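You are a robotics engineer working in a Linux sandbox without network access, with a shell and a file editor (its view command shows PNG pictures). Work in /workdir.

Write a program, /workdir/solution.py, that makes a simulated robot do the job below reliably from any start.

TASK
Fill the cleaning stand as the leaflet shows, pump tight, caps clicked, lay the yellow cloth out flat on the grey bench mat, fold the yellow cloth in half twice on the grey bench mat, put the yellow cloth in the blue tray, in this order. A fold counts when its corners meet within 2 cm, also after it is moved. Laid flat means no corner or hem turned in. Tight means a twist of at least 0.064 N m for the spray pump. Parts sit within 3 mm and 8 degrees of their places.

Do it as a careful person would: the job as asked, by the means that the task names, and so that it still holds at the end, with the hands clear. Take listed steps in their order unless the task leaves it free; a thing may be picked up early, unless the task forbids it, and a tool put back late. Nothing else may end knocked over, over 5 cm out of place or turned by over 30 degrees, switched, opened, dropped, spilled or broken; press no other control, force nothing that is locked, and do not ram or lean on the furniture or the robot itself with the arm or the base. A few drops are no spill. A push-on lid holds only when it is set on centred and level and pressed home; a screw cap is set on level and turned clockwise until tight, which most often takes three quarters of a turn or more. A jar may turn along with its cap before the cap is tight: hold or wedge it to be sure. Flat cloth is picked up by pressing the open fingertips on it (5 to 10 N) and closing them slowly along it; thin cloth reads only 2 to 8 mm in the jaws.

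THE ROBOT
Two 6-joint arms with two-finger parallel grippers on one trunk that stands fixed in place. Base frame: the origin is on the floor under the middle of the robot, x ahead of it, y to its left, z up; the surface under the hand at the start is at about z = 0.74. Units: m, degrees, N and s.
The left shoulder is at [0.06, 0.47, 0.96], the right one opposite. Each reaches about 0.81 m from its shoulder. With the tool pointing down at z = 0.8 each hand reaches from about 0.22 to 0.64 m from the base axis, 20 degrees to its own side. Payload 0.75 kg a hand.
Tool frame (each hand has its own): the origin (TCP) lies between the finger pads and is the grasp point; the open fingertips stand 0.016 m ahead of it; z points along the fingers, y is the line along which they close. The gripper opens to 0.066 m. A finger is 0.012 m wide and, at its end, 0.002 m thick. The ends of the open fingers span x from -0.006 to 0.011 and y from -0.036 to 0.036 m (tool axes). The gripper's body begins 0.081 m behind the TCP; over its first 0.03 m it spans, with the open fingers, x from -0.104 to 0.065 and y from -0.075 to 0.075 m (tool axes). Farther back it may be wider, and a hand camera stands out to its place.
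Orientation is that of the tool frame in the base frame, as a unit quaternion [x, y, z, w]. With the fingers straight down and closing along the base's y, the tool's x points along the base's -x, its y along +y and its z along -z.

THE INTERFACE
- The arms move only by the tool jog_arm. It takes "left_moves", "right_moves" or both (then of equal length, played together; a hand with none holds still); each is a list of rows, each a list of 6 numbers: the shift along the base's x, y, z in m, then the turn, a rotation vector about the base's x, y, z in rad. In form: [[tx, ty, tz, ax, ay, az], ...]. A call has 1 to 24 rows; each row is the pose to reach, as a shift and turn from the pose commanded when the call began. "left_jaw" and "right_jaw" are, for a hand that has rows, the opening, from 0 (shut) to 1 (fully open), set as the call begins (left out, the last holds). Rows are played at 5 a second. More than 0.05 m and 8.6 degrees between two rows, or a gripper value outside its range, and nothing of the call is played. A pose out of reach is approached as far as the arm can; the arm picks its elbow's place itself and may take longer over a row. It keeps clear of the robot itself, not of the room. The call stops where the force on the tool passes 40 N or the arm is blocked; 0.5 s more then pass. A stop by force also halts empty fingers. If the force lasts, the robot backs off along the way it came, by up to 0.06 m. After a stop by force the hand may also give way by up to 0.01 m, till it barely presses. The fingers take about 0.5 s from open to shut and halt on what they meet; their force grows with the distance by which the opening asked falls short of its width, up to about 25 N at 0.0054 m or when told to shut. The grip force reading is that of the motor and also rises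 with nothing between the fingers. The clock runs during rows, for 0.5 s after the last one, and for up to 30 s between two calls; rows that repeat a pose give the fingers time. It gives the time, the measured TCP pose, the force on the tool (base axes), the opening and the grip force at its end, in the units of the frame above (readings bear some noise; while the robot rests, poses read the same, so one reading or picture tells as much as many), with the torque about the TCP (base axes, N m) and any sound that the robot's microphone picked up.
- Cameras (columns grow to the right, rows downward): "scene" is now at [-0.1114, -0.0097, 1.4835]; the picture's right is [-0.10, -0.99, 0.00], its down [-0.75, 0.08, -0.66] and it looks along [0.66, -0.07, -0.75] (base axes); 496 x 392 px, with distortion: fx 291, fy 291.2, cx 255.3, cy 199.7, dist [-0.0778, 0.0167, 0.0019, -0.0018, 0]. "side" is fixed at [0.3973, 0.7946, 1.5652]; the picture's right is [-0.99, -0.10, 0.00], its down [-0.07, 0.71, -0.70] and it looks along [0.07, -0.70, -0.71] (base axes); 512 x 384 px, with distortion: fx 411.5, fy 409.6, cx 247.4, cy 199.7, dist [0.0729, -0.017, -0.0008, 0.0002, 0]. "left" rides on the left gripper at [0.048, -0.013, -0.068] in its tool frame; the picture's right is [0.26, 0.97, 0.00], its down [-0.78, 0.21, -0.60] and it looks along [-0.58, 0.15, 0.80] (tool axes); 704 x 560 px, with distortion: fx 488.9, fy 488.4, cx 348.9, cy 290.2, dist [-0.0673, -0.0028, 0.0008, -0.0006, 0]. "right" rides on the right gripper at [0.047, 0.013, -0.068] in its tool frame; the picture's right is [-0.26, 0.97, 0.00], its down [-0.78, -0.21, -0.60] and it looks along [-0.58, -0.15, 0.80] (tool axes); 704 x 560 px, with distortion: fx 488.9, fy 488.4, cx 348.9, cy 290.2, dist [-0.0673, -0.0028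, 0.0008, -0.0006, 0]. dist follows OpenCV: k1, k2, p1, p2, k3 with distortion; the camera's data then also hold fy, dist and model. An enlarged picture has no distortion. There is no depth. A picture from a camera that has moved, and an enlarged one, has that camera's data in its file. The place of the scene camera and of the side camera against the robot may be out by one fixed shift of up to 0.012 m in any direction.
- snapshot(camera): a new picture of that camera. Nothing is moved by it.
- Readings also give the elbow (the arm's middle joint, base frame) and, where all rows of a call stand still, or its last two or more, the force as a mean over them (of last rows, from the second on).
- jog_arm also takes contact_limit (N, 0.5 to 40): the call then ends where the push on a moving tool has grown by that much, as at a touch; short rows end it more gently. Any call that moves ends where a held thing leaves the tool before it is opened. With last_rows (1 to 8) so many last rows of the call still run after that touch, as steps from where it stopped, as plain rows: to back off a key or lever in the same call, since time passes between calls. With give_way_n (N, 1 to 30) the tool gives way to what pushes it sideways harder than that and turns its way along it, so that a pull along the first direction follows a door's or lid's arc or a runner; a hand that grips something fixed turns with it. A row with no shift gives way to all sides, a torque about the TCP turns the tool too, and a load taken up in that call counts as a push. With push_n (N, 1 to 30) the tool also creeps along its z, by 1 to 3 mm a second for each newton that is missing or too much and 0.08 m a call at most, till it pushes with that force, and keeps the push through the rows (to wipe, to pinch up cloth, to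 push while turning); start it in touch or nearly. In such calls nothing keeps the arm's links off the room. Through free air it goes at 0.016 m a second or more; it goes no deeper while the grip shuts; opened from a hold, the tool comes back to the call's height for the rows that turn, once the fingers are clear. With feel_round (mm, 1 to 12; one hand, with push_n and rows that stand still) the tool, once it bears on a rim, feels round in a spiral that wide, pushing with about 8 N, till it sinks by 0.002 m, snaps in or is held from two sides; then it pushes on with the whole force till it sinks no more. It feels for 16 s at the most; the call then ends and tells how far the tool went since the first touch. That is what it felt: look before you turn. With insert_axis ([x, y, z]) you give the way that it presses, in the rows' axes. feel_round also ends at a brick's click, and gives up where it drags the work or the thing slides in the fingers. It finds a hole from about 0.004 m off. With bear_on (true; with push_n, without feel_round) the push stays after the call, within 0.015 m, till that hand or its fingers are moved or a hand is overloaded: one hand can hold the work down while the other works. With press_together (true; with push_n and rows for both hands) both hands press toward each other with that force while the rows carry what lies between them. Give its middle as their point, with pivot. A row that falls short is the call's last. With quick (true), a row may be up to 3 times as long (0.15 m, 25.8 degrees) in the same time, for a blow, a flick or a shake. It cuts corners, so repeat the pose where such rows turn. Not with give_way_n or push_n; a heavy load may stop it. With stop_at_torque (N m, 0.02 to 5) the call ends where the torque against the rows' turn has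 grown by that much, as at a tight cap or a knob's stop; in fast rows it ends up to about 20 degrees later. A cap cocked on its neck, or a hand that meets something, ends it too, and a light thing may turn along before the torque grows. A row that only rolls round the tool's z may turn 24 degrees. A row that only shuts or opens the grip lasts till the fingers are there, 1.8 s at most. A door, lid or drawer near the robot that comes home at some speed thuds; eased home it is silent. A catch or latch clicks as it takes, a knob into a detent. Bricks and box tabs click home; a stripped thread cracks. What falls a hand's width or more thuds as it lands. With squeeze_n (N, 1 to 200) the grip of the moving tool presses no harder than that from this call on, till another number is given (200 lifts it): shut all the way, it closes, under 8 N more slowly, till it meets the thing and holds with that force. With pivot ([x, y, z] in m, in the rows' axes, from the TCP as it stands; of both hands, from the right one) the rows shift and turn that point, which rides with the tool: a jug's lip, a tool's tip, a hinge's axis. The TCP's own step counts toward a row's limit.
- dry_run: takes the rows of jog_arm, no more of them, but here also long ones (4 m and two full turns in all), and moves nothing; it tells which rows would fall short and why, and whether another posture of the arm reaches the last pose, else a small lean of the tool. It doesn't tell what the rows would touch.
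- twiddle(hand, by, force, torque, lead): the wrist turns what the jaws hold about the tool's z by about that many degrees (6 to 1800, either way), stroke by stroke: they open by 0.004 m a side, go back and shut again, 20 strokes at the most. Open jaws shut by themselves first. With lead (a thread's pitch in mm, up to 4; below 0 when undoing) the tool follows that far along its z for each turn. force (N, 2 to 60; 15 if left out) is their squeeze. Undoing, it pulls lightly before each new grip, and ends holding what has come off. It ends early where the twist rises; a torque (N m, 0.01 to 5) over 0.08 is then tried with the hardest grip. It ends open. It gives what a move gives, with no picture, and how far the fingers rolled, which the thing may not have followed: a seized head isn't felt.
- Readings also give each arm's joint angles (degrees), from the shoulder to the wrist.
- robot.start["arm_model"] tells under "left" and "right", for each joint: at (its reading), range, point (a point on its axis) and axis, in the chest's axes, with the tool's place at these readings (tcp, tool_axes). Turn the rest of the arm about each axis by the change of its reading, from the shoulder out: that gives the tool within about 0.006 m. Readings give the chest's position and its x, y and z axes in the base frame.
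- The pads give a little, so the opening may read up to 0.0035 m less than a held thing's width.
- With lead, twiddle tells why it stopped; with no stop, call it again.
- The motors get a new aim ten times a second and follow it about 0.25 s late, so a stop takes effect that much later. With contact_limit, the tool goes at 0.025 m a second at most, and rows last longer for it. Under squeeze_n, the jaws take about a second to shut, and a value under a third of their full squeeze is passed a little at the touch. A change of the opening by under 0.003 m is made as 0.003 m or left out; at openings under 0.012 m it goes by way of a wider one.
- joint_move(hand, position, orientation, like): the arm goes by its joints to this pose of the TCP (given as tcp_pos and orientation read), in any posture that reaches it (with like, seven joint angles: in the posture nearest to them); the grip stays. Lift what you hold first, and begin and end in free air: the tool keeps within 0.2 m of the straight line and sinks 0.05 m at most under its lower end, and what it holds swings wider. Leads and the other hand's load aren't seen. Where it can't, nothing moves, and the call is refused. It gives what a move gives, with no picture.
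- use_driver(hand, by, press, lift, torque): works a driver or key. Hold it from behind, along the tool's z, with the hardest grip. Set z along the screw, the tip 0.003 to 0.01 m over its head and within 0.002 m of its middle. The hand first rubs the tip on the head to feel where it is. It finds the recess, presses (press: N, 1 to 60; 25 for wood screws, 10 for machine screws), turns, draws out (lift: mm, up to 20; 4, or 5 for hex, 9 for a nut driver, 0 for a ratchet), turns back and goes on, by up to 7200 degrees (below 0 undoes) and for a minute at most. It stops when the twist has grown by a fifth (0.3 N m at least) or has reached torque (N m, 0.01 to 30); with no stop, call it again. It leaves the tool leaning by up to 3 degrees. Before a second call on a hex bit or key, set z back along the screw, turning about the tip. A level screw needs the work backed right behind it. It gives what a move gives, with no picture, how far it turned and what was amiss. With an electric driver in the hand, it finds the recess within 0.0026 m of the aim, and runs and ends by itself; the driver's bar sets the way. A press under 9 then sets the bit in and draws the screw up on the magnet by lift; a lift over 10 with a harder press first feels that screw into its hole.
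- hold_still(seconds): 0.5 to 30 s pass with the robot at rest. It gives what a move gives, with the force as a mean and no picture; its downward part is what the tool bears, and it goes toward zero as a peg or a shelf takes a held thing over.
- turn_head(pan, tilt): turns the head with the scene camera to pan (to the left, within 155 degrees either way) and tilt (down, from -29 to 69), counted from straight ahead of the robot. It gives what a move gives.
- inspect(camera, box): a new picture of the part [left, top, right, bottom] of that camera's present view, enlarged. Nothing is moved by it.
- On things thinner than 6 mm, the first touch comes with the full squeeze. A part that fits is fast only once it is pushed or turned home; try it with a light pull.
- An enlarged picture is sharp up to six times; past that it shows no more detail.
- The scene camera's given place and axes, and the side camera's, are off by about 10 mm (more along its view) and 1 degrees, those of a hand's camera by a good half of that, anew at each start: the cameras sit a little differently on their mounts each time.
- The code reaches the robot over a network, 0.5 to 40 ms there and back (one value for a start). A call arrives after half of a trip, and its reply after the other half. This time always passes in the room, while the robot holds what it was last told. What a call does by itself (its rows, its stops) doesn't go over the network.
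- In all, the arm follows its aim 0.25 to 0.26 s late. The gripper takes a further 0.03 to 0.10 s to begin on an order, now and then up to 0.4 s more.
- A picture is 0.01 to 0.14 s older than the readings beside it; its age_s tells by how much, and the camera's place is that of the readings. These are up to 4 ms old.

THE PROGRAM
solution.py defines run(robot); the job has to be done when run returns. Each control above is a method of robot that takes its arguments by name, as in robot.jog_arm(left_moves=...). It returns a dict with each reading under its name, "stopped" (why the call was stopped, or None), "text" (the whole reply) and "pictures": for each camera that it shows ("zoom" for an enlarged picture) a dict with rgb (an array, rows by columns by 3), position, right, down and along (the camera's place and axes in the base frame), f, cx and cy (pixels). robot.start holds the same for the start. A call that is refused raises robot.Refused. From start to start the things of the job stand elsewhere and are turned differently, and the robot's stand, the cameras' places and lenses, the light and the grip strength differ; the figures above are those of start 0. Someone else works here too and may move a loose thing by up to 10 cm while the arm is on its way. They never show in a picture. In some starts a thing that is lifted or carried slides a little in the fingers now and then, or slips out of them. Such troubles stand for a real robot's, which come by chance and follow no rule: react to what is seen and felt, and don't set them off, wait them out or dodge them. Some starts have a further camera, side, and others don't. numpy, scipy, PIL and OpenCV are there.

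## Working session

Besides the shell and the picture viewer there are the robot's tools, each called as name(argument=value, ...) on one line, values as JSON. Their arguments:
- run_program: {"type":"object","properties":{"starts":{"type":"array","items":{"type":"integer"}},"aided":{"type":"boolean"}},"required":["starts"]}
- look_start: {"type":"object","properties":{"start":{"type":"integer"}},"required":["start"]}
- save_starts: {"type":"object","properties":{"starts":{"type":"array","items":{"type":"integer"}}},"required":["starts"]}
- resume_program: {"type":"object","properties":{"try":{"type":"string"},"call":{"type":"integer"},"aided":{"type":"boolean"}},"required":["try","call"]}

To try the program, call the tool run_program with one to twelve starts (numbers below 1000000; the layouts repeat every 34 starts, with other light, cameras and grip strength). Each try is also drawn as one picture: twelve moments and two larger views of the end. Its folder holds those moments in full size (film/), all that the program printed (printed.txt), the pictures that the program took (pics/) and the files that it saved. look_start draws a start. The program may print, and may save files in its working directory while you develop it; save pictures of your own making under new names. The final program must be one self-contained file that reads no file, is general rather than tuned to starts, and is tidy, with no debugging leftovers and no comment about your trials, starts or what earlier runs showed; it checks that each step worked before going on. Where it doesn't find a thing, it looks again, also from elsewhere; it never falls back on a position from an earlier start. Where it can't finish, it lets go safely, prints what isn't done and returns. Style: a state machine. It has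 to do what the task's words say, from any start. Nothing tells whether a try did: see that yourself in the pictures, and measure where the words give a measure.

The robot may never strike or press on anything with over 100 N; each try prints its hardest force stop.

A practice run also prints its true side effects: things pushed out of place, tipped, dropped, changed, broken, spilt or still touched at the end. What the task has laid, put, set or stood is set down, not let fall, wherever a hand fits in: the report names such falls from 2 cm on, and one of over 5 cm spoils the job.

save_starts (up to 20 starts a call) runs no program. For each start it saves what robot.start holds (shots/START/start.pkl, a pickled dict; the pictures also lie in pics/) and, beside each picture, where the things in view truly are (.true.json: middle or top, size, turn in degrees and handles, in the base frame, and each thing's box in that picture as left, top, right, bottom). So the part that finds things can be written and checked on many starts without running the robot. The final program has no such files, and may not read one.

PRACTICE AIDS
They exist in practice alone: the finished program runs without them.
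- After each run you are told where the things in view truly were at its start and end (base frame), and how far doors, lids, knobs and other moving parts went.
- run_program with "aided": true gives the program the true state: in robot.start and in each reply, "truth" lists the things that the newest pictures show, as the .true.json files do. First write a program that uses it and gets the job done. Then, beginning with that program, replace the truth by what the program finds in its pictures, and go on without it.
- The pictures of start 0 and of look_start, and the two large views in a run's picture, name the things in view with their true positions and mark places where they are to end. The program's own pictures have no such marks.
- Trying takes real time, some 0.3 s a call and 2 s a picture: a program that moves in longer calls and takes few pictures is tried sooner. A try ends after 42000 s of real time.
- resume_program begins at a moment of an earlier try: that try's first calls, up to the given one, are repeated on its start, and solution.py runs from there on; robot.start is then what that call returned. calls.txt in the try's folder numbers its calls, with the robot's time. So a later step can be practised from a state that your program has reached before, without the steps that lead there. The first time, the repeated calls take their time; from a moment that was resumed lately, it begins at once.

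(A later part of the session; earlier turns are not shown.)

View /tmp/m.png

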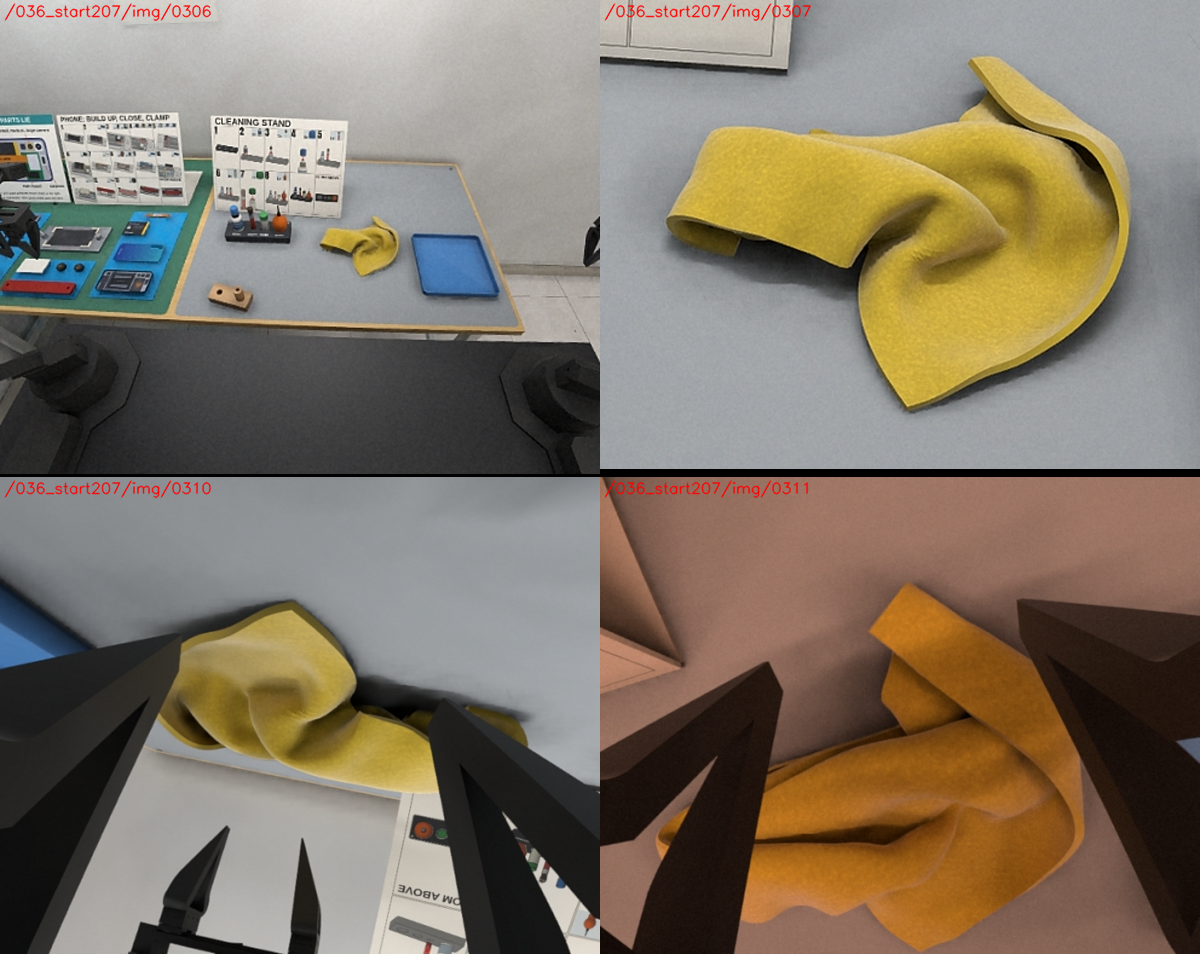

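```bash
cd /workdir; cat parts/p40_arm.py parts/p72_mover.py
```

```text
# ---------------------------------------------------------------- moving the arms

ROW_SHIFT, ROW_TURN, MOST_ROWS = 0.048, 8.3 * DEG, 24
COMPLIANCE = np.array([0.25, 0.14, 0.13, 0.8, 0.8, 5.0]) * DEG  # of each joint, per N m


def straight(hand, start, end, step):
    """Poses on the straight way, turning the way round that the wrist can go."""
    move = start.offset_to(end)
    if length(move[3:]) > 1.5:
        halfway = forward(hand, (inverse(hand, start) + inverse(hand, end)) / 2).R
        move[3:] = min(move[3:], move[3:] - 2 * np.pi * unit(move[3:]),
                       key=lambda way: length(rotvec_of(turn(way / 2) @ start.R @ halfway.T)))
    return [Pose(start.p + move[:3] * s, turn(move[3:] * s) @ start.R) for s in eased(move, step)]


def by_joints(hand, start, end, step):
    """Poses on the way on which all joints turn evenly."""
    first, last = inverse(hand, start), inverse(hand, end)
    move = np.r_[start.offset_to(end)[:3], (last - first)[3:] * 1.2]
    return [forward(hand, first + (last - first) * s) for s in eased(move, step)]


def eased(move, step):
    """The shares of a move that its rows reach; a fast move ends on a short row."""
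    rows = max(length(move[:3]) / step, length(move[3:]) / (7.5 * DEG))
    count = max(1, int(np.ceil(rows)))
    shares = np.arange(1, count + 1) / count
    return np.r_[shares[:-1], 1 - 0.2 / count, 1] if rows > 0.5 and step > 0.015 else shares


def fits_rows(hand, aims):
    """Whether each step between these joint aims is short enough for a row."""
    poses = [forward(hand, aim) for aim in aims]
    steps = np.array([start.offset_to(end) for start, end in zip(poses, poses[1:])])
    return length(steps[:, :3]).max() < ROW_SHIFT and length(steps[:, 3:]).max() < ROW_TURN


class Arm:
    """One arm: where it truly is, and how far its soft, rubbing joints have to be led."""

    def __init__(self, hand, calibration, reply):
        self.hand = hand
        self.calibration = calibration
        self.read(reply)
        self.aim = self.q.copy()
        self.lean = np.zeros(6)
        self.anchored = False

    def read(self, reply):
        self.q = read_joints(self.hand, reply)
        self.width = reply[self.hand + "_grip_width"]
        self.force = np.array(reply[self.hand + "_contact_force"])
        self.torque = np.array(reply[self.hand + "_wrist_torque"])

    @property
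    def pose(self):
        return self.calibration.tool_pose(self.hand, self.q)

    def give(self, q):
        """How far each joint sags under its aim, and the half width of its friction band."""
        _, wrist, tool, axes = chain(self.hand, q)
        lever = (length((wrist - SHOULDER[self.hand])[:2]) + length((tool.p - SHOULDER[self.hand])[:2])) / 2
        hanging = -np.cross(axes[3:5], tool.p - wrist)[:, 2]
        sag = np.array([0, 3.0 * lever - 0.15, 0.4, 1.7 * hanging[0], 1.7 * hanging[1] - 0.05, 0])
        band = np.array([0.2, 0.45 + 1.6 * lever, 0.5, 0.35, 0.3, 0.3])
        return sag * DEG, band * DEG

    def aims_along(self, poses):
        """Joint aims that lead the true tool through the poses."""
        aims, place = [], self.q.copy()
        for pose in poses:
            q = self.calibration.joints_for(self.hand, pose)
            sag, band = self.give(q)
            moves = np.abs(q - place) > 0.25 * DEG
            self.lean = np.where(moves, np.sign(q - place), self.lean * [0.5, 1, 0.8, 0.5, 0.5, 0.5])
            place = np.where(moves, q, place)
            aims.append(q - sag + self.lean * band)
        return aims

    def resting(self):
        """The aims that keep the arm where it is, with no load on the joints' friction."""
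        return self.q - self.give(self.q)[0]

    def pushing(self, force):
        """The change of the joints' aims that makes a blocked tool push with that force."""
        return COMPLIANCE * (force @ jacobian(self.hand, self.q)[:3])


class Cell:
    """The robot with both arms and its cameras."""

    def __init__(self, robot):
        self.robot = robot
        self.calibration = Calibration()
        self.arms = {hand: Arm(hand, self.calibration, robot.start) for hand in HANDS}
        self.lens = dict(robot.start["pictures"])
        self.heard = ""

    def call(self, control, **arguments):
        try:
            reply = getattr(self.robot, control)(**arguments)
        except self.robot.Refused as refusal:
            raise Trouble(f"{control} was refused: {refusal}") from refusal
        for arm in self.arms.values():
            if arm.hand + "_tcp_pos" in reply:
                arm.read(reply)
        self.heard += reply["text"]
        return reply

    def anchor(self, hand, pose):
        """Go there by the joints, through free air; afterwards the commanded pose is known."""
        arm = self.arms[hand]
        aim = arm.aims_along([pose])[-1]
        commanded = forward(hand, aim)
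        self.call("joint_move", hand=hand, position=commanded.p.tolist(), like=readings_of(hand, aim).tolist(),
                  orientation=Rotation.from_matrix(commanded.R).as_quat().tolist())
        arm.aim, arm.anchored = aim, True

    def play(self, aims, jaws=None, **options):
        """Send joint aims, a list for each hand, as rows; returns why the robot stopped, if it did."""
        rows = {hand: [self.arms[hand].aim] for hand in aims}
        for k in range(max(len(own) for own in aims.values())):
            for parts in itertools.count(1):
                legs = {hand: np.linspace(rows[hand][-1], own[min(k, len(own) - 1)], parts + 1) for hand, own in aims.items()}
                if all(fits_rows(hand, leg) for hand, leg in legs.items()):
                    break
            for hand, leg in legs.items():
                rows[hand] += list(leg[1:])
        pending = {hand: own[1:] for hand, own in rows.items()}
        stopped = None
        while any(pending.values()) and not stopped:
            arguments = dict(options)
            for hand in aims:
                arm, batch = self.arms[hand], pending[hand][:MOST_ROWS]
                start = forward(hand, arm.aim)
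                arguments[hand + "_moves"] = [start.offset_to(forward(hand, aim)).tolist() for aim in batch]
                if jaws and hand in jaws:
                    arguments[hand + "_jaw"] = float(np.clip(jaws[hand] / JAW_SPAN, 0, 1))
                arm.aim, pending[hand] = batch[-1], pending[hand][MOST_ROWS:]
            reply = self.call("jog_arm", **arguments)
            stopped = reply["stopped"] or ("a pose was out of reach" if "out of reach" in reply["text"] else None)
        if stopped:
            for hand in aims:
                self.lose_anchor(hand)
        return stopped

    def lose_anchor(self, hand):
        """The robot has changed the arm's aim by itself, to about the one that keeps the arm where it is."""
        arm = self.arms[hand]
        arm.aim, arm.anchored = arm.resting(), False

    def follow(self, paths, jaws=None, **options):
        """Lead the hands through lists of true poses."""
        stopped = self.play({hand: self.arms[hand].aims_along(path) for hand, path in paths.items()}, jaws, **options)
        if stopped:
            raise Trouble("the move was stopped: " + stopped)

    def move(self, hand, pose, step=0.04, jaw=None, **options):
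        self.move_both({hand: pose}, step, None if jaw is None else {hand: jaw}, **options)

    def move_both(self, poses, step=0.04, jaws=None, **options):
        self.follow({hand: straight(hand, self.arms[hand].pose, pose, step) for hand, pose in poses.items()}, jaws, **options)

    def grip(self, jaws, rows=1, **options):
        """Stand still while the fingers go to these openings."""
        self.play({hand: [self.arms[hand].aim] * rows for hand in jaws}, jaws, **options)

    def view(self, camera, around=None, margin=0.0):
        """A new picture, or the part of it around some points, enlarged, with a margin in metres."""
        if around is None:
            picture = self.lens[camera] = self.call("snapshot", camera=camera)["pictures"][camera]
        else:
            whole, points = self.placed(camera, self.lens[camera]), np.reshape(around, (-1, 3))
            pixels = whole.project(points)
            half = np.ptp(pixels, axis=0) / 2 + margin / whole.pixel_size(points.mean(0))
            half = whole.size * np.clip((half / whole.size).max(), 1 / 12, 0.5)
            middle = np.clip((pixels.min(0) + pixels.max(0)) / 2, half, whole.size - half)
            box = np.rint(np.r_[middle - half, middle + half]).astype(int).tolist()
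            picture = self.call("inspect", camera=camera, box=box)["pictures"]["zoom"]
        view = self.placed(camera, picture)
        view.postures = {hand: (arm.q, arm.width) for hand, arm in self.arms.items()}
        self.hide_arms(view)
        return view

    def placed(self, camera, picture):
        basis = given_pose(picture) if camera == "scene" else self.arms[camera].q
        return View(picture, camera, basis, self.calibration.camera_pose(camera, basis))

    def hide_arms(self, view):
        pieces = []
        for hand, (q, width) in view.postures.items():
            pieces += arm_pieces(hand, q + self.calibration.offsets(hand), width)[:6 if hand == view.camera else None]
        hide_pieces(view, [piece - UP * self.calibration.rise for piece in pieces])


def looking_at(hand, place, yaw, target):
    """The tool pose at this place whose camera has the target between and above the fingers."""
    pose = Pose(place, tool_down(yaw))
    for _ in range(3):
        camera = pose * CAMERA_MOUNT[hand]
        pose.R = turn_between(camera.R @ unit([0, -0.08, 1]), unit(target - camera.p)) @ pose.R
    return pose


class Mover:
    """Takes the hands through free air."""

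    def __init__(self, bench):
        self.bench, self.cell, self.planner = bench, bench.cell, Planner(bench)

    def travel(self, goals, width=None, load=None):
        """Go to a pose for each hand, on a clear route; load is the grip on a part that comes along."""
        arms, paths = self.cell.arms, {}
        for hand, goal in goals.items():
            legs = self.planner.route(hand, arms[hand].pose, goal, max(arms[hand].width, width or 0), load)
            paths[hand] = [pose for leg in legs for pose in leg + leg[-1:]][:-1]
        self.cell.follow(paths, None if width is None else dict.fromkeys(goals, width))
        for hand, goal in goals.items():
            if length(arms[hand].pose.p - goal.p) > 0.009:
                self.cell.anchor(hand, goal)
            if length(arms[hand].pose.p - goal.p) > 0.014:
                raise Trouble(f"the {hand} hand falls short")

    def park(self, hands=HANDS):
        away = {hand: PARKED[hand] for hand in hands if length(self.cell.arms[hand].pose.p - PARKED[hand].p) > 0.03}
        if away:
            self.travel(away)

    def withdraw(self, hand):
        """Open the fingers and take the hand up and away, from wherever it has come to a stop."""
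        arm = self.cell.arms[hand]
        if length(arm.pose.p - PARKED[hand].p) > 0.03:
            if arm.width < 0.055:
                self.cell.grip({hand: arm.width + 0.012}, 2, squeeze_n=200)
            back = arm.pose * HOVER
            rise = UP * max(0, TABLE + 0.15 - arm.pose.p[2])
            high = pulled_in(hand, back.shifted(rise + 0.03 * unit(at_height(PARKED[hand].p - back.p, 0))))
            self.cell.play({hand: arm.aims_along(straight(hand, arm.pose, back, 0.012) + straight(hand, back, high, 0.025))})
            self.cell.anchor(hand, high)
            try:
                self.park([hand])
            except Trouble:
                self.cell.anchor(hand, PARKED[hand])
```

```bash
cd /workdir; grep -n "def tones" -A28 parts/*.py | cut -c1-190; grep -n "class View" -A75 parts/p00_base.py | cut -c1-170
```

```text
parts/p60_see.py:22:def tones(view):
parts/p60_see.py-23-    """Redness, blueness and brightness of each pixel, as logarithms against the grey mat."""
parts/p60_see.py-24-    if "tones" not in view.cache:
parts/p60_see.py-25-        rgb = cv2.GaussianBlur(view.rgb.astype(np.float32), (0, 0), 0.8)
parts/p60_see.py-26-        pixels = view.project(MID_BENCH)
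parts/p60_see.py-27-        seen = view.pick(rgb, pixels[view.shows(pixels)])
parts/p60_see.py-28-        seen = seen[(seen.mean(1) > 70) & (np.ptp(seen, axis=1) < 0.22 * seen.mean(1))]
parts/p60_see.py-29-        mat = np.median(seen, 0) if len(seen) > 20 else np.full(3, 128, np.float32)
parts/p60_see.py-30-        red, green, blue = cv2.split(np.log(rgb / mat + 0.04))
parts/p60_see.py-31-        view.cache["tones"] = np.dstack([red - green, blue - green, np.maximum(np.maximum(red, green), blue)])
parts/p60_see.py-32-    return view.cache["tones"]
parts/p60_see.py-33-
parts/p60_see.py-34-
parts/p60_see.py-35-def likeness(tone, colour):
parts/p60_see.py-36-    """How well, from 0 to 1, these tones match that colour."""
parts/p60_see.py-37-    redness, blueness, bright = np.moveaxis(tone, -1, 0)
parts/p60_see.py-38-    if colour in HUES:
parts/p60_see.py-39-        red, blue, spread = HUES[colour]
parts/p60_see.py-40-        off = ((redness - red) ** 2 + (blueness - blue) ** 2) / (2 * spread ** 2)
parts/p60_see.py-41-        return np.exp(-off ** 2) * ramp(bright, -1.5, -1.1)
parts/p60_see.py-42-    tint = np.hypot(redness, blueness)
parts/p60_see.py-43-    if colour in DARKNESS:
parts/p60_see.py-44-        return ramp(bright, *DARKNESS[colour]) * ramp(tint, 0.5, 0.3)
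parts/p60_see.py-45-    brightness = {"white": ramp(bright, 0.08, 0.3), "grey": ramp(bright, -0.7, -0.4),
parts/p60_see.py-46-                  "dim": ramp(bright, 0, -0.2) * ramp(bright, -1.0, -0.7)}
parts/p60_see.py-47-    return brightness[colour] * ramp(tint, 0.2, 0.1)
parts/p60_see.py-48-
parts/p60_see.py-49-
parts/p60_see.py-50-def votes(views, cells, z, radius, colour):
145:class View:
146-    """A picture with the camera that took it: its lens, its pose, and the reading that this is based on."""
147-
148-    def __init__(self, picture, camera, basis, pose):
149-        self.rgb, self.camera, self.basis, self.pose = picture["rgb"], camera, basis, pose
150-        self.postures = {}
151-        self.focal = np.array([picture["f"], picture.get("fy", picture["f"])], float)
152-        self.centre = np.array([picture["cx"], picture["cy"]], float)
153-        self.dist = np.array(picture.get("dist", np.zeros(5)), float)
154-        self.size = np.array(self.rgb.shape[1::-1])
155-        self.hidden = np.zeros(self.rgb.shape[:2], bool)
156-        self.cache = {}
157-
158-    def project(self, points):
159-        local = self.pose.local(points)
160-        flat = local[..., :2] / np.maximum(local[..., 2:], 1e-5)
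161-        if self.dist.any():
162-            k1, k2, p1, p2, k3 = self.dist
163-            near = np.clip(flat, -1.1, 1.1)
164-            x, y = near[..., 0], near[..., 1]
165-            r2 = x * x + y * y
166-            gain = r2 * (k1 + r2 * (k2 + r2 * k3))
167-            flat = flat + np.stack([x * gain + 2 * p1 * x * y + p2 * (r2 + 2 * x * x),
168-                                    y * gain + 2 * p2 * x * y + p1 * (r2 + 2 * y * y)], -1)
169-        return flat * self.focal + self.centre
170-
171-    def undistort(self, pixels):
172-        flat = (np.asarray(pixels, float) - self.centre) / self.focal
173-        if not self.dist.any() or not flat.size:
174-            return flat
175-        return cv2.undistortPointsIter(flat.reshape(-1, 1, 2), np.eye(3), self.dist, None, None,
176-                                       (3, 12, 1e-7)).reshape(flat.shape)
177-
178-    def rays(self, pixels):
179-        flat = self.undistort(pixels)
180-        return unit(np.concatenate([flat, np.ones_like(flat[..., :1])], -1) @ self.pose.R.T)
181-
182-    def on_level(self, pixels, z):
183-        """Where the rays through these pixels meet the height z."""
184-        rays = self.rays(pixels)
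185-        return self.pose.p + rays * ((z - self.pose.p[2]) / np.minimum(rays[..., 2], -0.15))[..., None]
186-
187-    def shows(self, pixels, margin=0):
188-        """Which pixels lie in the picture and are not hidden by the robot."""
189-        inside = ((pixels >= margin) & (pixels <= self.size - 1 - margin)).all(-1)
190-        return inside & ~self.pick(self.hidden, pixels)
191-
192-    def pick(self, image, pixels):
193-        at = np.clip(np.rint(pixels), 0, self.size - 1).astype(int)
194-        return image[at[..., 1], at[..., 0]]
195-
196-    def pixel_size(self, point):
197-        return length(point - self.pose.p) / self.focal[0]
198-
199-
200-def sample(image, pixels):
201-    """The image's values at an array (rows, columns, 2) of places between pixels."""
202-    at = np.ascontiguousarray(pixels, np.float32)
203-    return cv2.remap(image, at, None, cv2.INTER_LINEAR, borderMode=cv2.BORDER_REPLICATE)
204-
205-
206-def given_pose(picture):
207-    u, _, v = np.linalg.svd(np.c_[picture["right"], picture["down"], picture["along"]])
208-    return Pose(picture["position"], u @ v)
209-
210-
```

```bash
cd /workdir/dev; R=../runs/036_start207/img; python3 mont.py /tmp/m.png 4 300 $R/0005.png $R/0006.png $R/0008.png $R/0009.png $R/0011.png $R/0012.png $R/0014.png $R/0015.png $R/0304.png $R/0305.png $R/0310.png $R/0311.png; cat dv.py | head -60
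```

```text
"""offline helpers: views from a run's log"""
import build,pickle,cv2,numpy as np
from harness import read_log
from mont import mont
sol=build.load(); globals().update({k:v for k,v in sol.__dict__.items() if not k.startswith('__')})
class Run:
    def __init__(s,name,cal=None):
        s.dir='/workdir/runs/'+name; s.L=read_log(s.dir); s.cal=Calibration(); v=pickle.load(open(cal or s.dir+'/cal.pkl','rb')); s.cal.values=v[:30]; s.cal.rise=v[30:].sum()
        s.q=[]; q={}; s.T=[]; T={}; s.w=[]; w={}
        for n,e in s.L:
            for h in HANDS:
                if h+'_tcp_pos' in e: q[h]=read_joints(h,e); w[h]=e[h+'_grip_width']
            for t in e.get('truth',[]): T[t['name']]=t
            s.q.append(dict(q)); s.T.append(dict(T)); s.w.append(dict(w))
    def tool(s,n,h): return s.cal.tool_pose(h,s.q[n][h])
    def view(s,n):
        e=s.L[n][1]; cam=e['args']['camera']; p=dict(list(e['pics'].values())[0]); p['rgb']=np.ascontiguousarray(cv2.imread(s.dir+'/img/%04d.png'%n)[...,::-1])
        bs=given_pose(p) if cam=='scene' else s.q[n][cam]; return View(p,cam,bs,s.cal.camera_pose(cam,bs))
    def shots(s): return [n for n,(name,e) in enumerate(s.L) if name in('snapshot','inspect')]
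def draw(im,v,pts,col=(0,0,255),closed=False,k=1):
    cv2.polylines(im,[np.rint(((v.project(np.asarray(pts))+0.5)*k-0.5)*16).astype(np.int32)],closed,col,1,cv2.LINE_AA,4)
def bgr(v,k=1,g=1):
    im=np.ascontiguousarray((255*(v.rgb[...,::-1]/255)**g).astype(np.uint8)); return im if k==1 else cv2.resize(im,None,fx=k,fy=k,interpolation=cv2.INTER_CUBIC)
def masked(R,n):
    v=R.view(n); P=[]
    for h in HANDS:
        p=arm_pieces(h,R.q[n][h]+R.cal.offsets(h),R.w[n][h]); P+=p[:6] if h==v.camera else p
    hide_pieces(v,[p-UP*R.cal.rise for p in P]); return v
def dots(im,v,th,col=(0,0,255),k=1,others=()):
    for p in (v.project(th.edges(v,others)[0])+0.5)*k-0.5: cv2.circle(im,tuple(np.rint(p*16).astype(int)),10,col,-1,cv2.LINE_AA,4)

def shape_of(n): return PARTS[n].shape if n in PARTS else FIXTURES[n][0] if n in FIXTURES else POST if n=='post' else LEAFLET
def restored(f):
    b=Bench(None); d=pickle.load(open(f,'rb')); b.things={n:Thing(shape_of(n),Pose(*v)) for n,v in d['things'].items()}; b.mounted=d['mounted']; b.mat=d['mat']; b.heap=d['heap']; return b
```

View /tmp/m.png

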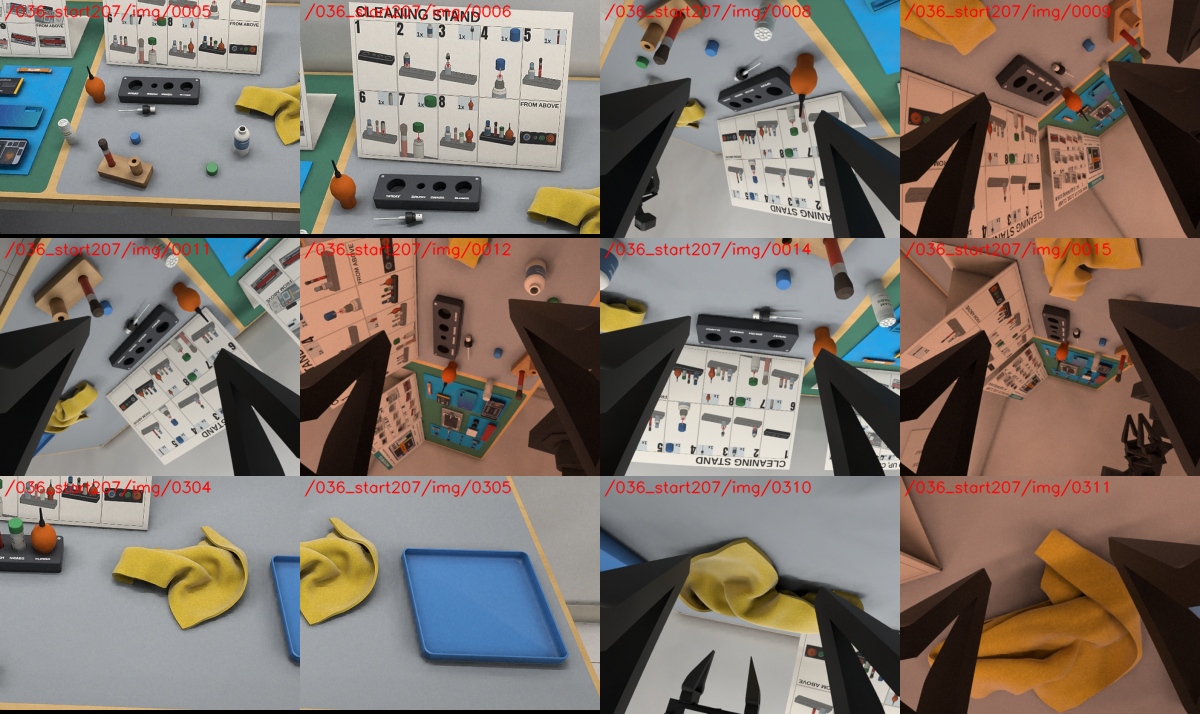

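```bash
cd /workdir; sed -n 1,21p parts/p60_see.py; ls shots | wc -l; ls shots/3; ls pics | head -5; ls runs/036_start207 runs/036_start207/pics | head -30; du -sh runs; df -h . | tail -1
```

```text
# ---------------------------------------------------------------- finding things

HUES = {"blue": (-0.47, 0.36, 0.13), "navy": (-0.25, 0.21, 0.1), "green": (-0.57, -0.42, 0.18),
        "orange": (0.74, -1.05, 0.25), "red": (0.9, -0.25, 0.22), "wood": (0.25, -0.31, 0.1),
        "yellow": (0.16, -1.0, 0.3)}
DARKNESS = {"dark": (-0.35, -0.7), "black": (-0.65, -1.05)}
CELL = 0.004
CELLS = np.stack(np.meshgrid(np.arange(0.14, 0.76, CELL), np.arange(-0.68, 0.68, CELL), [TABLE], indexing="ij"), -1)[:, :, 0]
MID_BENCH = CELLS[35:120:2, 80:260:2].reshape(-1, 3)


def cell_values(grid, points):
    """The values that a map of the bench's cells has under these points."""
    index = np.clip(np.rint((points[..., :2] - CELLS[0, 0, :2]) / CELL).astype(int), 0, np.array(grid.shape) - 1)
    return grid[index[..., 0], index[..., 1]]


def ramp(values, low, high):
    return np.clip((values - low) / (high - low), 0, 1)


36
pics
start.pkl
runs/036_start207:
cal.pkl
calls.txt
events.pkl
film
film.png
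img
log.pkl
notes.txt
pics
printed.txt
solution.py
state

runs/036_start207/pics:
000_left.json
000_left.png
000_right.json
000_right.png
000_scene.json
000_scene.png
000_side.json
000_side.png
005_scene.json
005_scene.png
006_zoom.json
006_zoom.png
007_zoom.json
007_zoom.png
009_left.json
15G	runs
/dev/vda        252G   17G   65G  20% /
```

```bash
cd /workdir/dev; cat > t_cast.py <<'E'
import glob,json,re
from dv import *
seen={}
for d in sorted(glob.glob('/workdir/runs/*_start*/pics'))+glob.glob('/workdir/shots/*/pics'):
    s=int(re.search(r'(?:start|shots/)(\d+)',d).group(1))
    if s in seen or not glob.glob(d+'/000_left.png'): continue
    seen[s]=d
rows=[]
for s,d in sorted(seen.items()):
    for cam in('scene','left','right','side'):
        try: p=json.load(open(f'{d}/000_{cam}.json'))
        except: continue
        p['rgb']=cv2.imread(f'{d}/000_{cam}.png')[...,::-1]
        v=View(p,cam,None,given_pose(p)); px=v.project(MID_BENCH); x=v.pick(v.rgb,px[v.shows(px)]).astype(float)
        x=x[x.mean(1)>50]; m=np.median(x,0); lg=np.log(x+1); ch=lg[:,[0,2]]-lg[:,1:2]
        share=(np.abs(ch-np.log(m[[0,2]]/m[1])).max(1)<0.06).mean()
        rows.append((s,cam,len(x),*m,np.log(m[0]/m[1]),np.log(m[2]/m[1]),share))
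print(len(seen),len(rows))
for cam in('scene','left','right','side'):
    a=np.array([r[2:] for r in rows if r[1]==cam]); print(cam,len(a),'n min',a[:,0].min(),'G',np.percentile(a[:,2],[0,5,50,95,100]),'r',np.percentile(a[:,4],[0,5,50,95,100]).round(2),'b',np.percentile(a[:,5],[0,5,50,95,100]).round(2),'share',np.percentile(a[:,6],[0,5,50]).round(2))
for r in rows:
    if abs(r[6]+0.03)>0.09 or abs(r[7]-0.03)>0.09 or not 95<r[4]<175 or r[8]<0.5: print(r[:3],np.round(r[3:],2))
E
python3 t_cast.py
```

```text
106 424
scene 106 n min 3410.0 G [102.   107.25 128.5  165.12 179.  ] r [-0.12 -0.09 -0.03  0.02  0.05] b [-0.1  -0.07  0.01  0.08  0.12] share [0.15 0.47 0.65]
left 106 n min 0.0 G [nan nan nan nan nan] r [nan nan nan nan nan] b [nan nan nan nan nan] share [nan nan nan]
right 106 n min 672.0 G [100.   109.75 137.   164.75 197.5 ] r [-0.11 -0.08 -0.02  0.06  0.31] b [-0.52 -0.29 -0.01  0.1   0.13] share [0.   0.   0.53]
side 106 n min 2671.0 G [ 90. 105. 128. 159. 247.] r [-0.15 -0.09 -0.03  0.03  0.08] b [-0.22 -0.08  0.    0.07  0.14] share [0.   0.22 0.67]
(1, 'right', 1408) [132.   131.   142.     0.01   0.08   0.09]
(1, 'side', 3326) [150.   145.   116.5    0.03  -0.22   0.  ]
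(2, 'right', 1954) [136.   138.   134.    -0.01  -0.03   0.02]
(4, 'left', 1828) [119.   120.   112.    -0.01  -0.07   0.81]
(4, 'right', 1937) [118.   123.   114.    -0.04  -0.08   0.42]
(5, 'right', 1471) [132.   137.   156.    -0.04   0.13   0.  ]
(5, 'side', 3176) [125.   127.   119.5   -0.02  -0.06   0.14]
(7, 'scene', 3656) [128.   126.   115.     0.02  -0.09   0.54]
(7, 'right', 978) [165.   164.   114.     0.01  -0.36   0.  ]
(7, 'side', 3671) [160.  160.  145.    0.   -0.1   0.1]
(8, 'right', 1213) [124.   123.   102.     0.01  -0.19   0.01]
(8, 'side', 3275) [112.   111.   104.     0.01  -0.07   0.56]
(9, 'right', 1973) [184.   185.   173.    -0.01  -0.07   0.55]
(10, 'scene', 3751) [165.   158.   148.     0.04  -0.07   0.68]
(10, 'right', 1413) [144.   153.   148.    -0.06  -0.03   0.11]
(12, 'right', 1748) [134.   134.   129.     0.    -0.04   0.49]
(15, 'right', 1394) [135.   132.   140.     0.02   0.06   0.49]
(16, 'scene', 3702) [128.   127.   117.     0.01  -0.08   0.23]
(16, 'left', 1731) [148.   146.   137.     0.01  -0.06   0.79]
(16, 'right', 1392) [134.   137.   116.    -0.02  -0.17   0.  ]
(16, 'side', 3688) [141.   141.   126.     0.    -0.11   0.18]
(18, 'scene', 3666) [119.   118.   107.     0.01  -0.1    0.49]
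(18, 'left', 1832) [128.   127.   116.     0.01  -0.09   0.85]
(18, 'right', 1457) [129.   118.    83.     0.09  -0.35   0.  ]
(18, 'side', 3647) [128.   125.   109.     0.02  -0.14   0.26]
(21, 'right', 1970) [110.   114.   118.    -0.04   0.03   0.45]
(22, 'right', 1134) [127.   134.   128.    -0.05  -0.05   0.05]
(22, 'side', 3268) [110.   113.   107.    -0.03  -0.05   0.3 ]
(23, 'right', 1816) [120.   134.5  148.5   -0.11   0.1    0.17]
(25, 'right', 1060) [135.   135.   121.     0.    -0.11   0.02]
(27, 'side', 3189) [138.   128.   120.     0.08  -0.06   0.72]
(33, 'right', 2458) [106.   108.   114.    -0.02   0.05   0.5 ]
(34, 'left', 1231) [131.   131.   123.     0.    -0.06   0.73]
(35, 'right', 2040) [125.   123.   134.     0.02   0.09   0.02]
(42, 'right', 1957) [120.   126.   122.    -0.05  -0.03   0.05]
(44, 'right', 1118) [190.   197.5  175.    -0.04  -0.12   0.01]
(45, 'scene', 3651) [115.   116.   112.    -0.01  -0.04   0.29]
(45, 'right', 988) [151.   152.   111.5   -0.01  -0.31   0.  ]
(48, 'right', 1222) [146.   143.5  148.     0.02   0.03   0.46]
(50, 'right', 1880) [139.   148.   147.    -0.06  -0.01   0.31]
(50, 'side', 3506) [139.   150.   143.5   -0.08  -0.04   0.22]
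(52, 'right', 1489) [144.   143.   115.     0.01  -0.22   0.01]
(53, 'left', 1123) [159.   183.   200.    -0.14   0.09   0.93]
(55, 'right', 1821) [159.   151.   148.     0.05  -0.02   0.44]
(55, 'side', 2671) [137.   131.   122.     0.04  -0.07   0.71]
(57, 'left', 1068) [110.   125.   139.    -0.13   0.11   0.91]
(57, 'side', 2980) [ 80.    90.   104.    -0.12   0.14   0.49]
(59, 'left', 2410) [134.   124.   118.     0.08  -0.05   0.66]
(59, 'right', 734) [150.   138.   122.     0.08  -0.12   0.1 ]
(67, 'right', 2210) [135.   129.   120.     0.05  -0.07   0.56]
(68, 'right', 1836) [147.   159.   160.    -0.08   0.01   0.05]
(68, 'side', 3563) [132.   150.   160.    -0.13   0.06   0.61]
(69, 'scene', 3720) [138.   135.   140.     0.02   0.04   0.46]
(71, 'right', 1815) [110.   112.   110.    -0.02  -0.02   0.18]
(73, 'scene', 3733) [177.   179.   175.    -0.01  -0.02   0.62]
(73, 'left', 1754) [161.   162.   152.    -0.01  -0.06   0.85]
(73, 'right', 1422) [143.   143.   150.     0.     0.05   0.03]
(74, 'side', 3467) [97.   94.   98.    0.03  0.04  0.59]
(76, 'right', 1045) [153.   165.    98.    -0.08  -0.52   0.  ]
(76, 'side', 3635) [136.   158.   166.    -0.15   0.05   0.7 ]
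(78, 'scene', 3672) [122.   120.   109.     0.02  -0.1    0.15]
(78, 'right', 1082) [117.   118.   101.    -0.01  -0.16   0.01]
(84, 'side', 3125) [115.   117.   115.    -0.02  -0.02   0.4 ]
(86, 'scene', 3725) [145.   145.   135.     0.    -0.07   0.45]
(86, 'right', 1435) [153.   138.   101.     0.1   -0.31   0.  ]
(86, 'side', 3572) [152.   147.   133.     0.03  -0.1    0.3 ]
(90, 'right', 947) [139.   150.   148.    -0.08  -0.01   0.03]
(91, 'right', 2074) [122.   127.   140.    -0.04   0.1    0.31]
(93, 'right', 817) [132.   135.   125.    -0.02  -0.08   0.01]
(98, 'left', 1875) [162.   177.   191.    -0.09   0.08   0.85]
(101, 'right', 1715) [133.   137.   134.    -0.03  -0.02   0.49]
(108, 'scene', 3672) [117.   124.   140.    -0.06   0.12   0.64]
(110, 'scene', 3589) [106.   106.    99.     0.    -0.07   0.68]
(110, 'right', 1290) [111.   112.    98.    -0.01  -0.13   0.02]
(112, 'right', 1370) [141.   131.   116.     0.07  -0.12   0.11]
(126, 'left', 0) [nan nan nan nan nan nan]
(127, 'right', 672) [137.   140.   131.    -0.02  -0.07   0.  ]
(139, 'right', 1882) [135.   128.   115.     0.05  -0.11   0.41]
(141, 'right', 1999) [162.   158.   174.     0.03   0.1    0.06]
(144, 'scene', 3492) [113.   108.   101.     0.05  -0.07   0.64]
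(144, 'right', 1333) [131.   131.   107.     0.    -0.2    0.01]
(144, 'side', 3578) [123.   119.   111.     0.03  -0.07   0.25]
(146, 'right', 1075) [144.   149.   136.    -0.03  -0.09   0.06]
(146, 'side', 3549) [149.   151.   144.    -0.01  -0.05   0.35]
(161, 'side', 3661) [128.   133.   125.    -0.04  -0.06   0.06]
(180, 'scene', 3657) [116.   119.   114.    -0.03  -0.04   0.22]
(180, 'right', 869) [139.   151.   131.    -0.08  -0.14   0.  ]
(192, 'side', 3416) [132.   130.   121.     0.02  -0.07   0.73]
(195, 'right', 748) [156.   164.   144.    -0.05  -0.13   0.01]
(207, 'right', 1813) [165.   121.    98.     0.31  -0.21   0.33]
(212, 'right', 1182) [170.   174.5  122.5   -0.03  -0.35   0.  ]
(229, 'right', 789) [157.   163.   149.    -0.04  -0.09   0.01]
(229, 'side', 3825) [251.   247.   226.     0.02  -0.09   0.23]
(243, 'right', 2168) [124.   125.   133.    -0.01   0.06   0.4 ]
numpy/_core/fromnumeric.py:3860: RuntimeWarning: Mean of empty slice.
  return _methods._mean(a, axis=axis, dtype=dtype,
numpy/_core/_methods.py:136: RuntimeWarning: invalid value encountered in divide
  ret = um.true_divide(
/workdir/dev/t_cast.py:16: RuntimeWarning: Mean of empty slice.
  share=(np.abs(ch-np.log(m[[0,2]]/m[1])).max(1)<0.06).mean()
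numpy/_core/_methods.py:144: RuntimeWarning: invalid value encountered in scalar divide
  ret = ret.dtype.type(ret / rcount)
```

```bash
cd /workdir/dev; cat > t_cast2.py <<'E'
import glob,json,re,cv2,numpy as np
from mont import mont
seen={}
for d in sorted(glob.glob('/workdir/runs/*_start*/pics'))+glob.glob('/workdir/shots/*/pics'):
    s=int(re.search(r'(?:start|shots/)(\d+)',d).group(1))
    if s in seen or not glob.glob(d+'/000_left.png'): continue
    seen[s]=d
rows=[]
for s,d in sorted(seen.items()):
    for cam in('scene','left','right','side'):
        im=cv2.imread(f'{d}/000_{cam}.png')
        if im is None: continue
        g=cv2.cvtColor(im,cv2.COLOR_BGR2GRAY).astype(np.float32)
        lap=np.abs(cv2.Laplacian(g,cv2.CV_32F)); gr=np.hypot(cv2.Sobel(g,cv2.CV_32F,1,0),cv2.Sobel(g,cv2.CV_32F,0,1))
        g2=cv2.GaussianBlur(g,(0,0),2); gr2=np.hypot(cv2.Sobel(g2,cv2.CV_32F,1,0),cv2.Sobel(g2,cv2.CV_32F,0,1))
        rows.append((s,cam,np.percentile(g,70),np.median(lap),np.percentile(gr,99.7)/np.percentile(gr2,99.7),f'{d}/000_{cam}.png'))
out=[]
for cam in('scene','left','right','side'):
    a=np.array([r[2:5] for r in rows if r[1]==cam]); print(cam,[np.percentile(a[:,k],[0,2,50,98,100]).round(2) for k in range(3)])
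    R=[r for r in rows if r[1]==cam]
    for k,sg in((2,1),(2,-1),(3,-1),(4,1)):
        r=min(R,key=lambda r:sg*r[k]); out.append(r)
cv2.imwrite('/tmp/m.png',mont([cv2.imread(r[5]) for r in out],4,300,[f'{r[0]} {r[1]} {r[2]:.0f} {r[3]:.0f} {r[4]:.2f}' for r in out]))
E
python3 t_cast2.py
```

```text
scene [array([101. , 120.1, 151. , 198. , 206. ]), array([2., 2., 3., 6., 6.]), array([2.22, 2.27, 2.66, 3.02, 3.05])]
left [array([104. , 113. , 145.5, 184. , 188. ]), array([2., 2., 3., 6., 6.]), array([1.79, 1.83, 2.36, 2.87, 2.95])]
right [array([105. , 115. , 143. , 183.7, 200. ]), array([2., 2., 3., 5., 5.]), array([1.72, 1.77, 2.23, 2.74, 2.95])]
side [array([103. , 116.2, 147.5, 190.9, 255. ]), array([2., 2., 3., 6., 6.]), array([2.26, 2.34, 2.79, 3.35, 3.49])]
```

View /tmp/m.png

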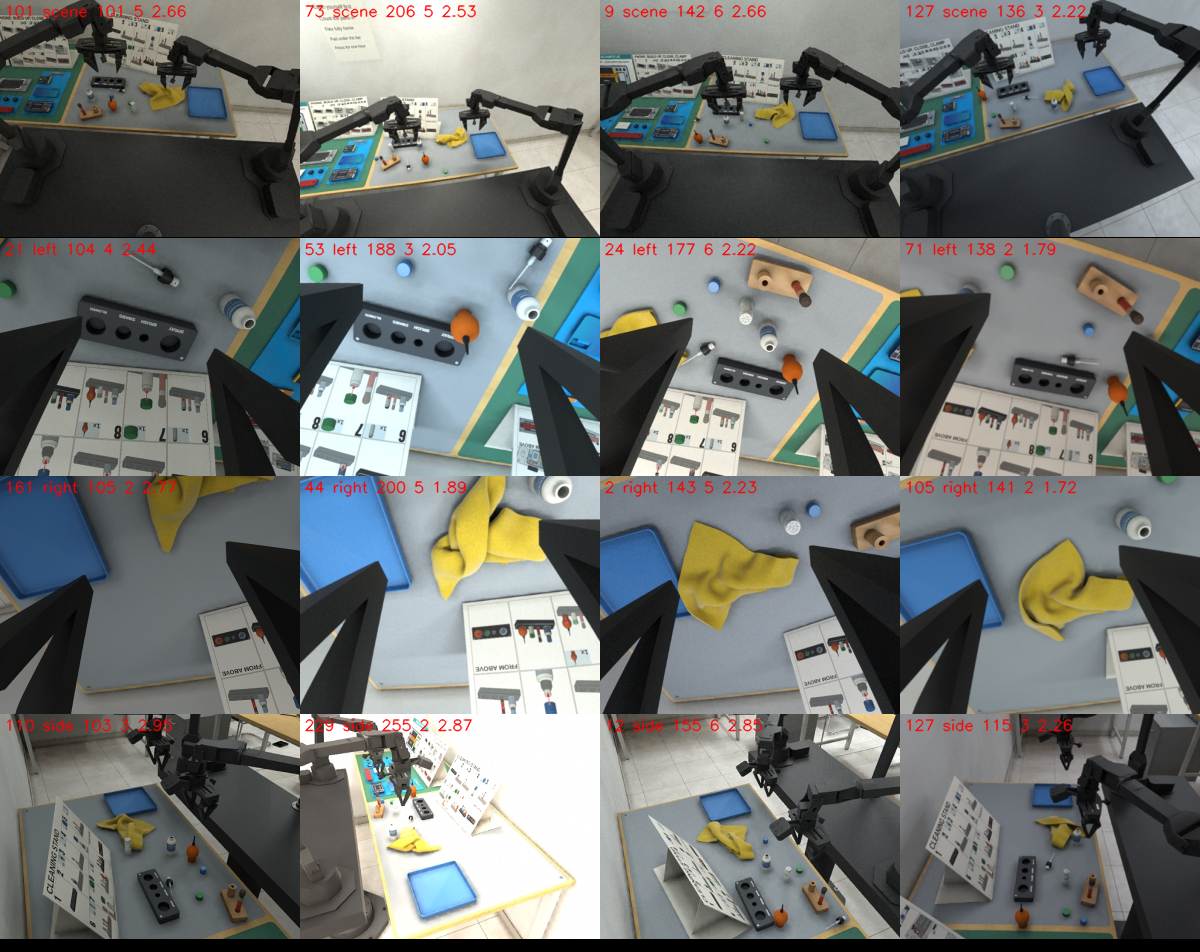

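save_starts(starts=[301,457,612,888,1234,2047,3333,5150,7777,9001,12345,24680,45678,77123,100003,250007,400009,600011,800013,999001])

```text
shots/301: start.pkl, pics/000_scene.true.json, pics/000_right.true.json, pics/000_left.true.json, pics/000_side.true.json
shots/457: start.pkl, pics/000_scene.true.json, pics/000_right.true.json, pics/000_left.true.json, pics/000_side.true.json
shots/612: start.pkl, pics/000_scene.true.json, pics/000_right.true.json, pics/000_left.true.json, pics/000_side.true.json
shots/888: start.pkl, pics/000_scene.true.json, pics/000_right.true.json, pics/000_left.true.json, pics/000_side.true.json
shots/1234: start.pkl, pics/000_scene.true.json, pics/000_right.true.json, pics/000_left.true.json, pics/000_side.true.json
shots/2047: start.pkl, pics/000_scene.true.json, pics/000_right.true.json, pics/000_left.true.json, pics/000_side.true.json
shots/3333: start.pkl, pics/000_scene.true.json, pics/000_right.true.json, pics/000_left.true.json, pics/000_side.true.json
shots/5150: start.pkl, pics/000_scene.true.json, pics/000_right.true.json, pics/000_left.true.json, pics/000_side.true.json
shots/7777: start.pkl, pics/000_scene.true.json, pics/000_right.true.json, pics/000_left.true.json, pics/000_side.true.json
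shots/9001: start.pkl, pics/000_scene.true.json, pics/000_right.true.json, pics/000_left.true.json, pics/000_side.true.json
shots/12345: start.pkl, pics/000_scene.true.json, pics/000_right.true.json, pics/000_left.true.json, pics/000_side.true.json
shots/24680: start.pkl, pics/000_scene.true.json, pics/000_right.true.json, pics/000_left.true.json, pics/000_side.true.json
shots/45678: start.pkl, pics/000_scene.true.json, pics/000_right.true.json, pics/000_left.true.json, pics/000_side.true.json
shots/77123: start.pkl, pics/000_scene.true.json, pics/000_right.true.json, pics/000_left.true.json, pics/000_side.true.json
shots/100003: start.pkl, pics/000_scene.true.json, pics/000_right.true.json, pics/000_left.true.json, pics/000_side.true.json
shots/250007: start.pkl, pics/000_scene.true.json, pics/000_right.true.json, pics/000_left.true.json, pics/000_side.true.json
shots/400009: start.pkl, pics/000_scene.true.json, pics/000_right.true.json, pics/000_left.true.json, pics/000_side.true.json
shots/600011: start.pkl, pics/000_scene.true.json, pics/000_right.true.json, pics/000_left.true.json, pics/000_side.true.json
shots/800013: start.pkl, pics/000_scene.true.json, pics/000_right.true.json, pics/000_left.true.json, pics/000_side.true.json
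shots/999001: start.pkl, pics/000_scene.true.json, pics/000_right.true.json, pics/000_left.true.json, pics/000_side.true.json
```

```bash
cd /workdir/dev; cat > t_cams.py <<'E'
import sys,cv2
from mont import mont
S=sys.argv[1:]
ims=[];lab=[]
for s in S:
    for c in('scene','left','right','side'):
        ims.append(cv2.imread(f'/workdir/shots/{s}/pics/000_{c}.png')); lab.append(s)
cv2.imwrite('/tmp/m.png',mont(ims,8,190,lab))
E
python3 t_cams.py 301 457 612 888 1234 2047 3333 5150 7777 9001 12345 24680 45678 77123 100003 250007 400009 600011 800013 999001
```

```text
(no output)
```

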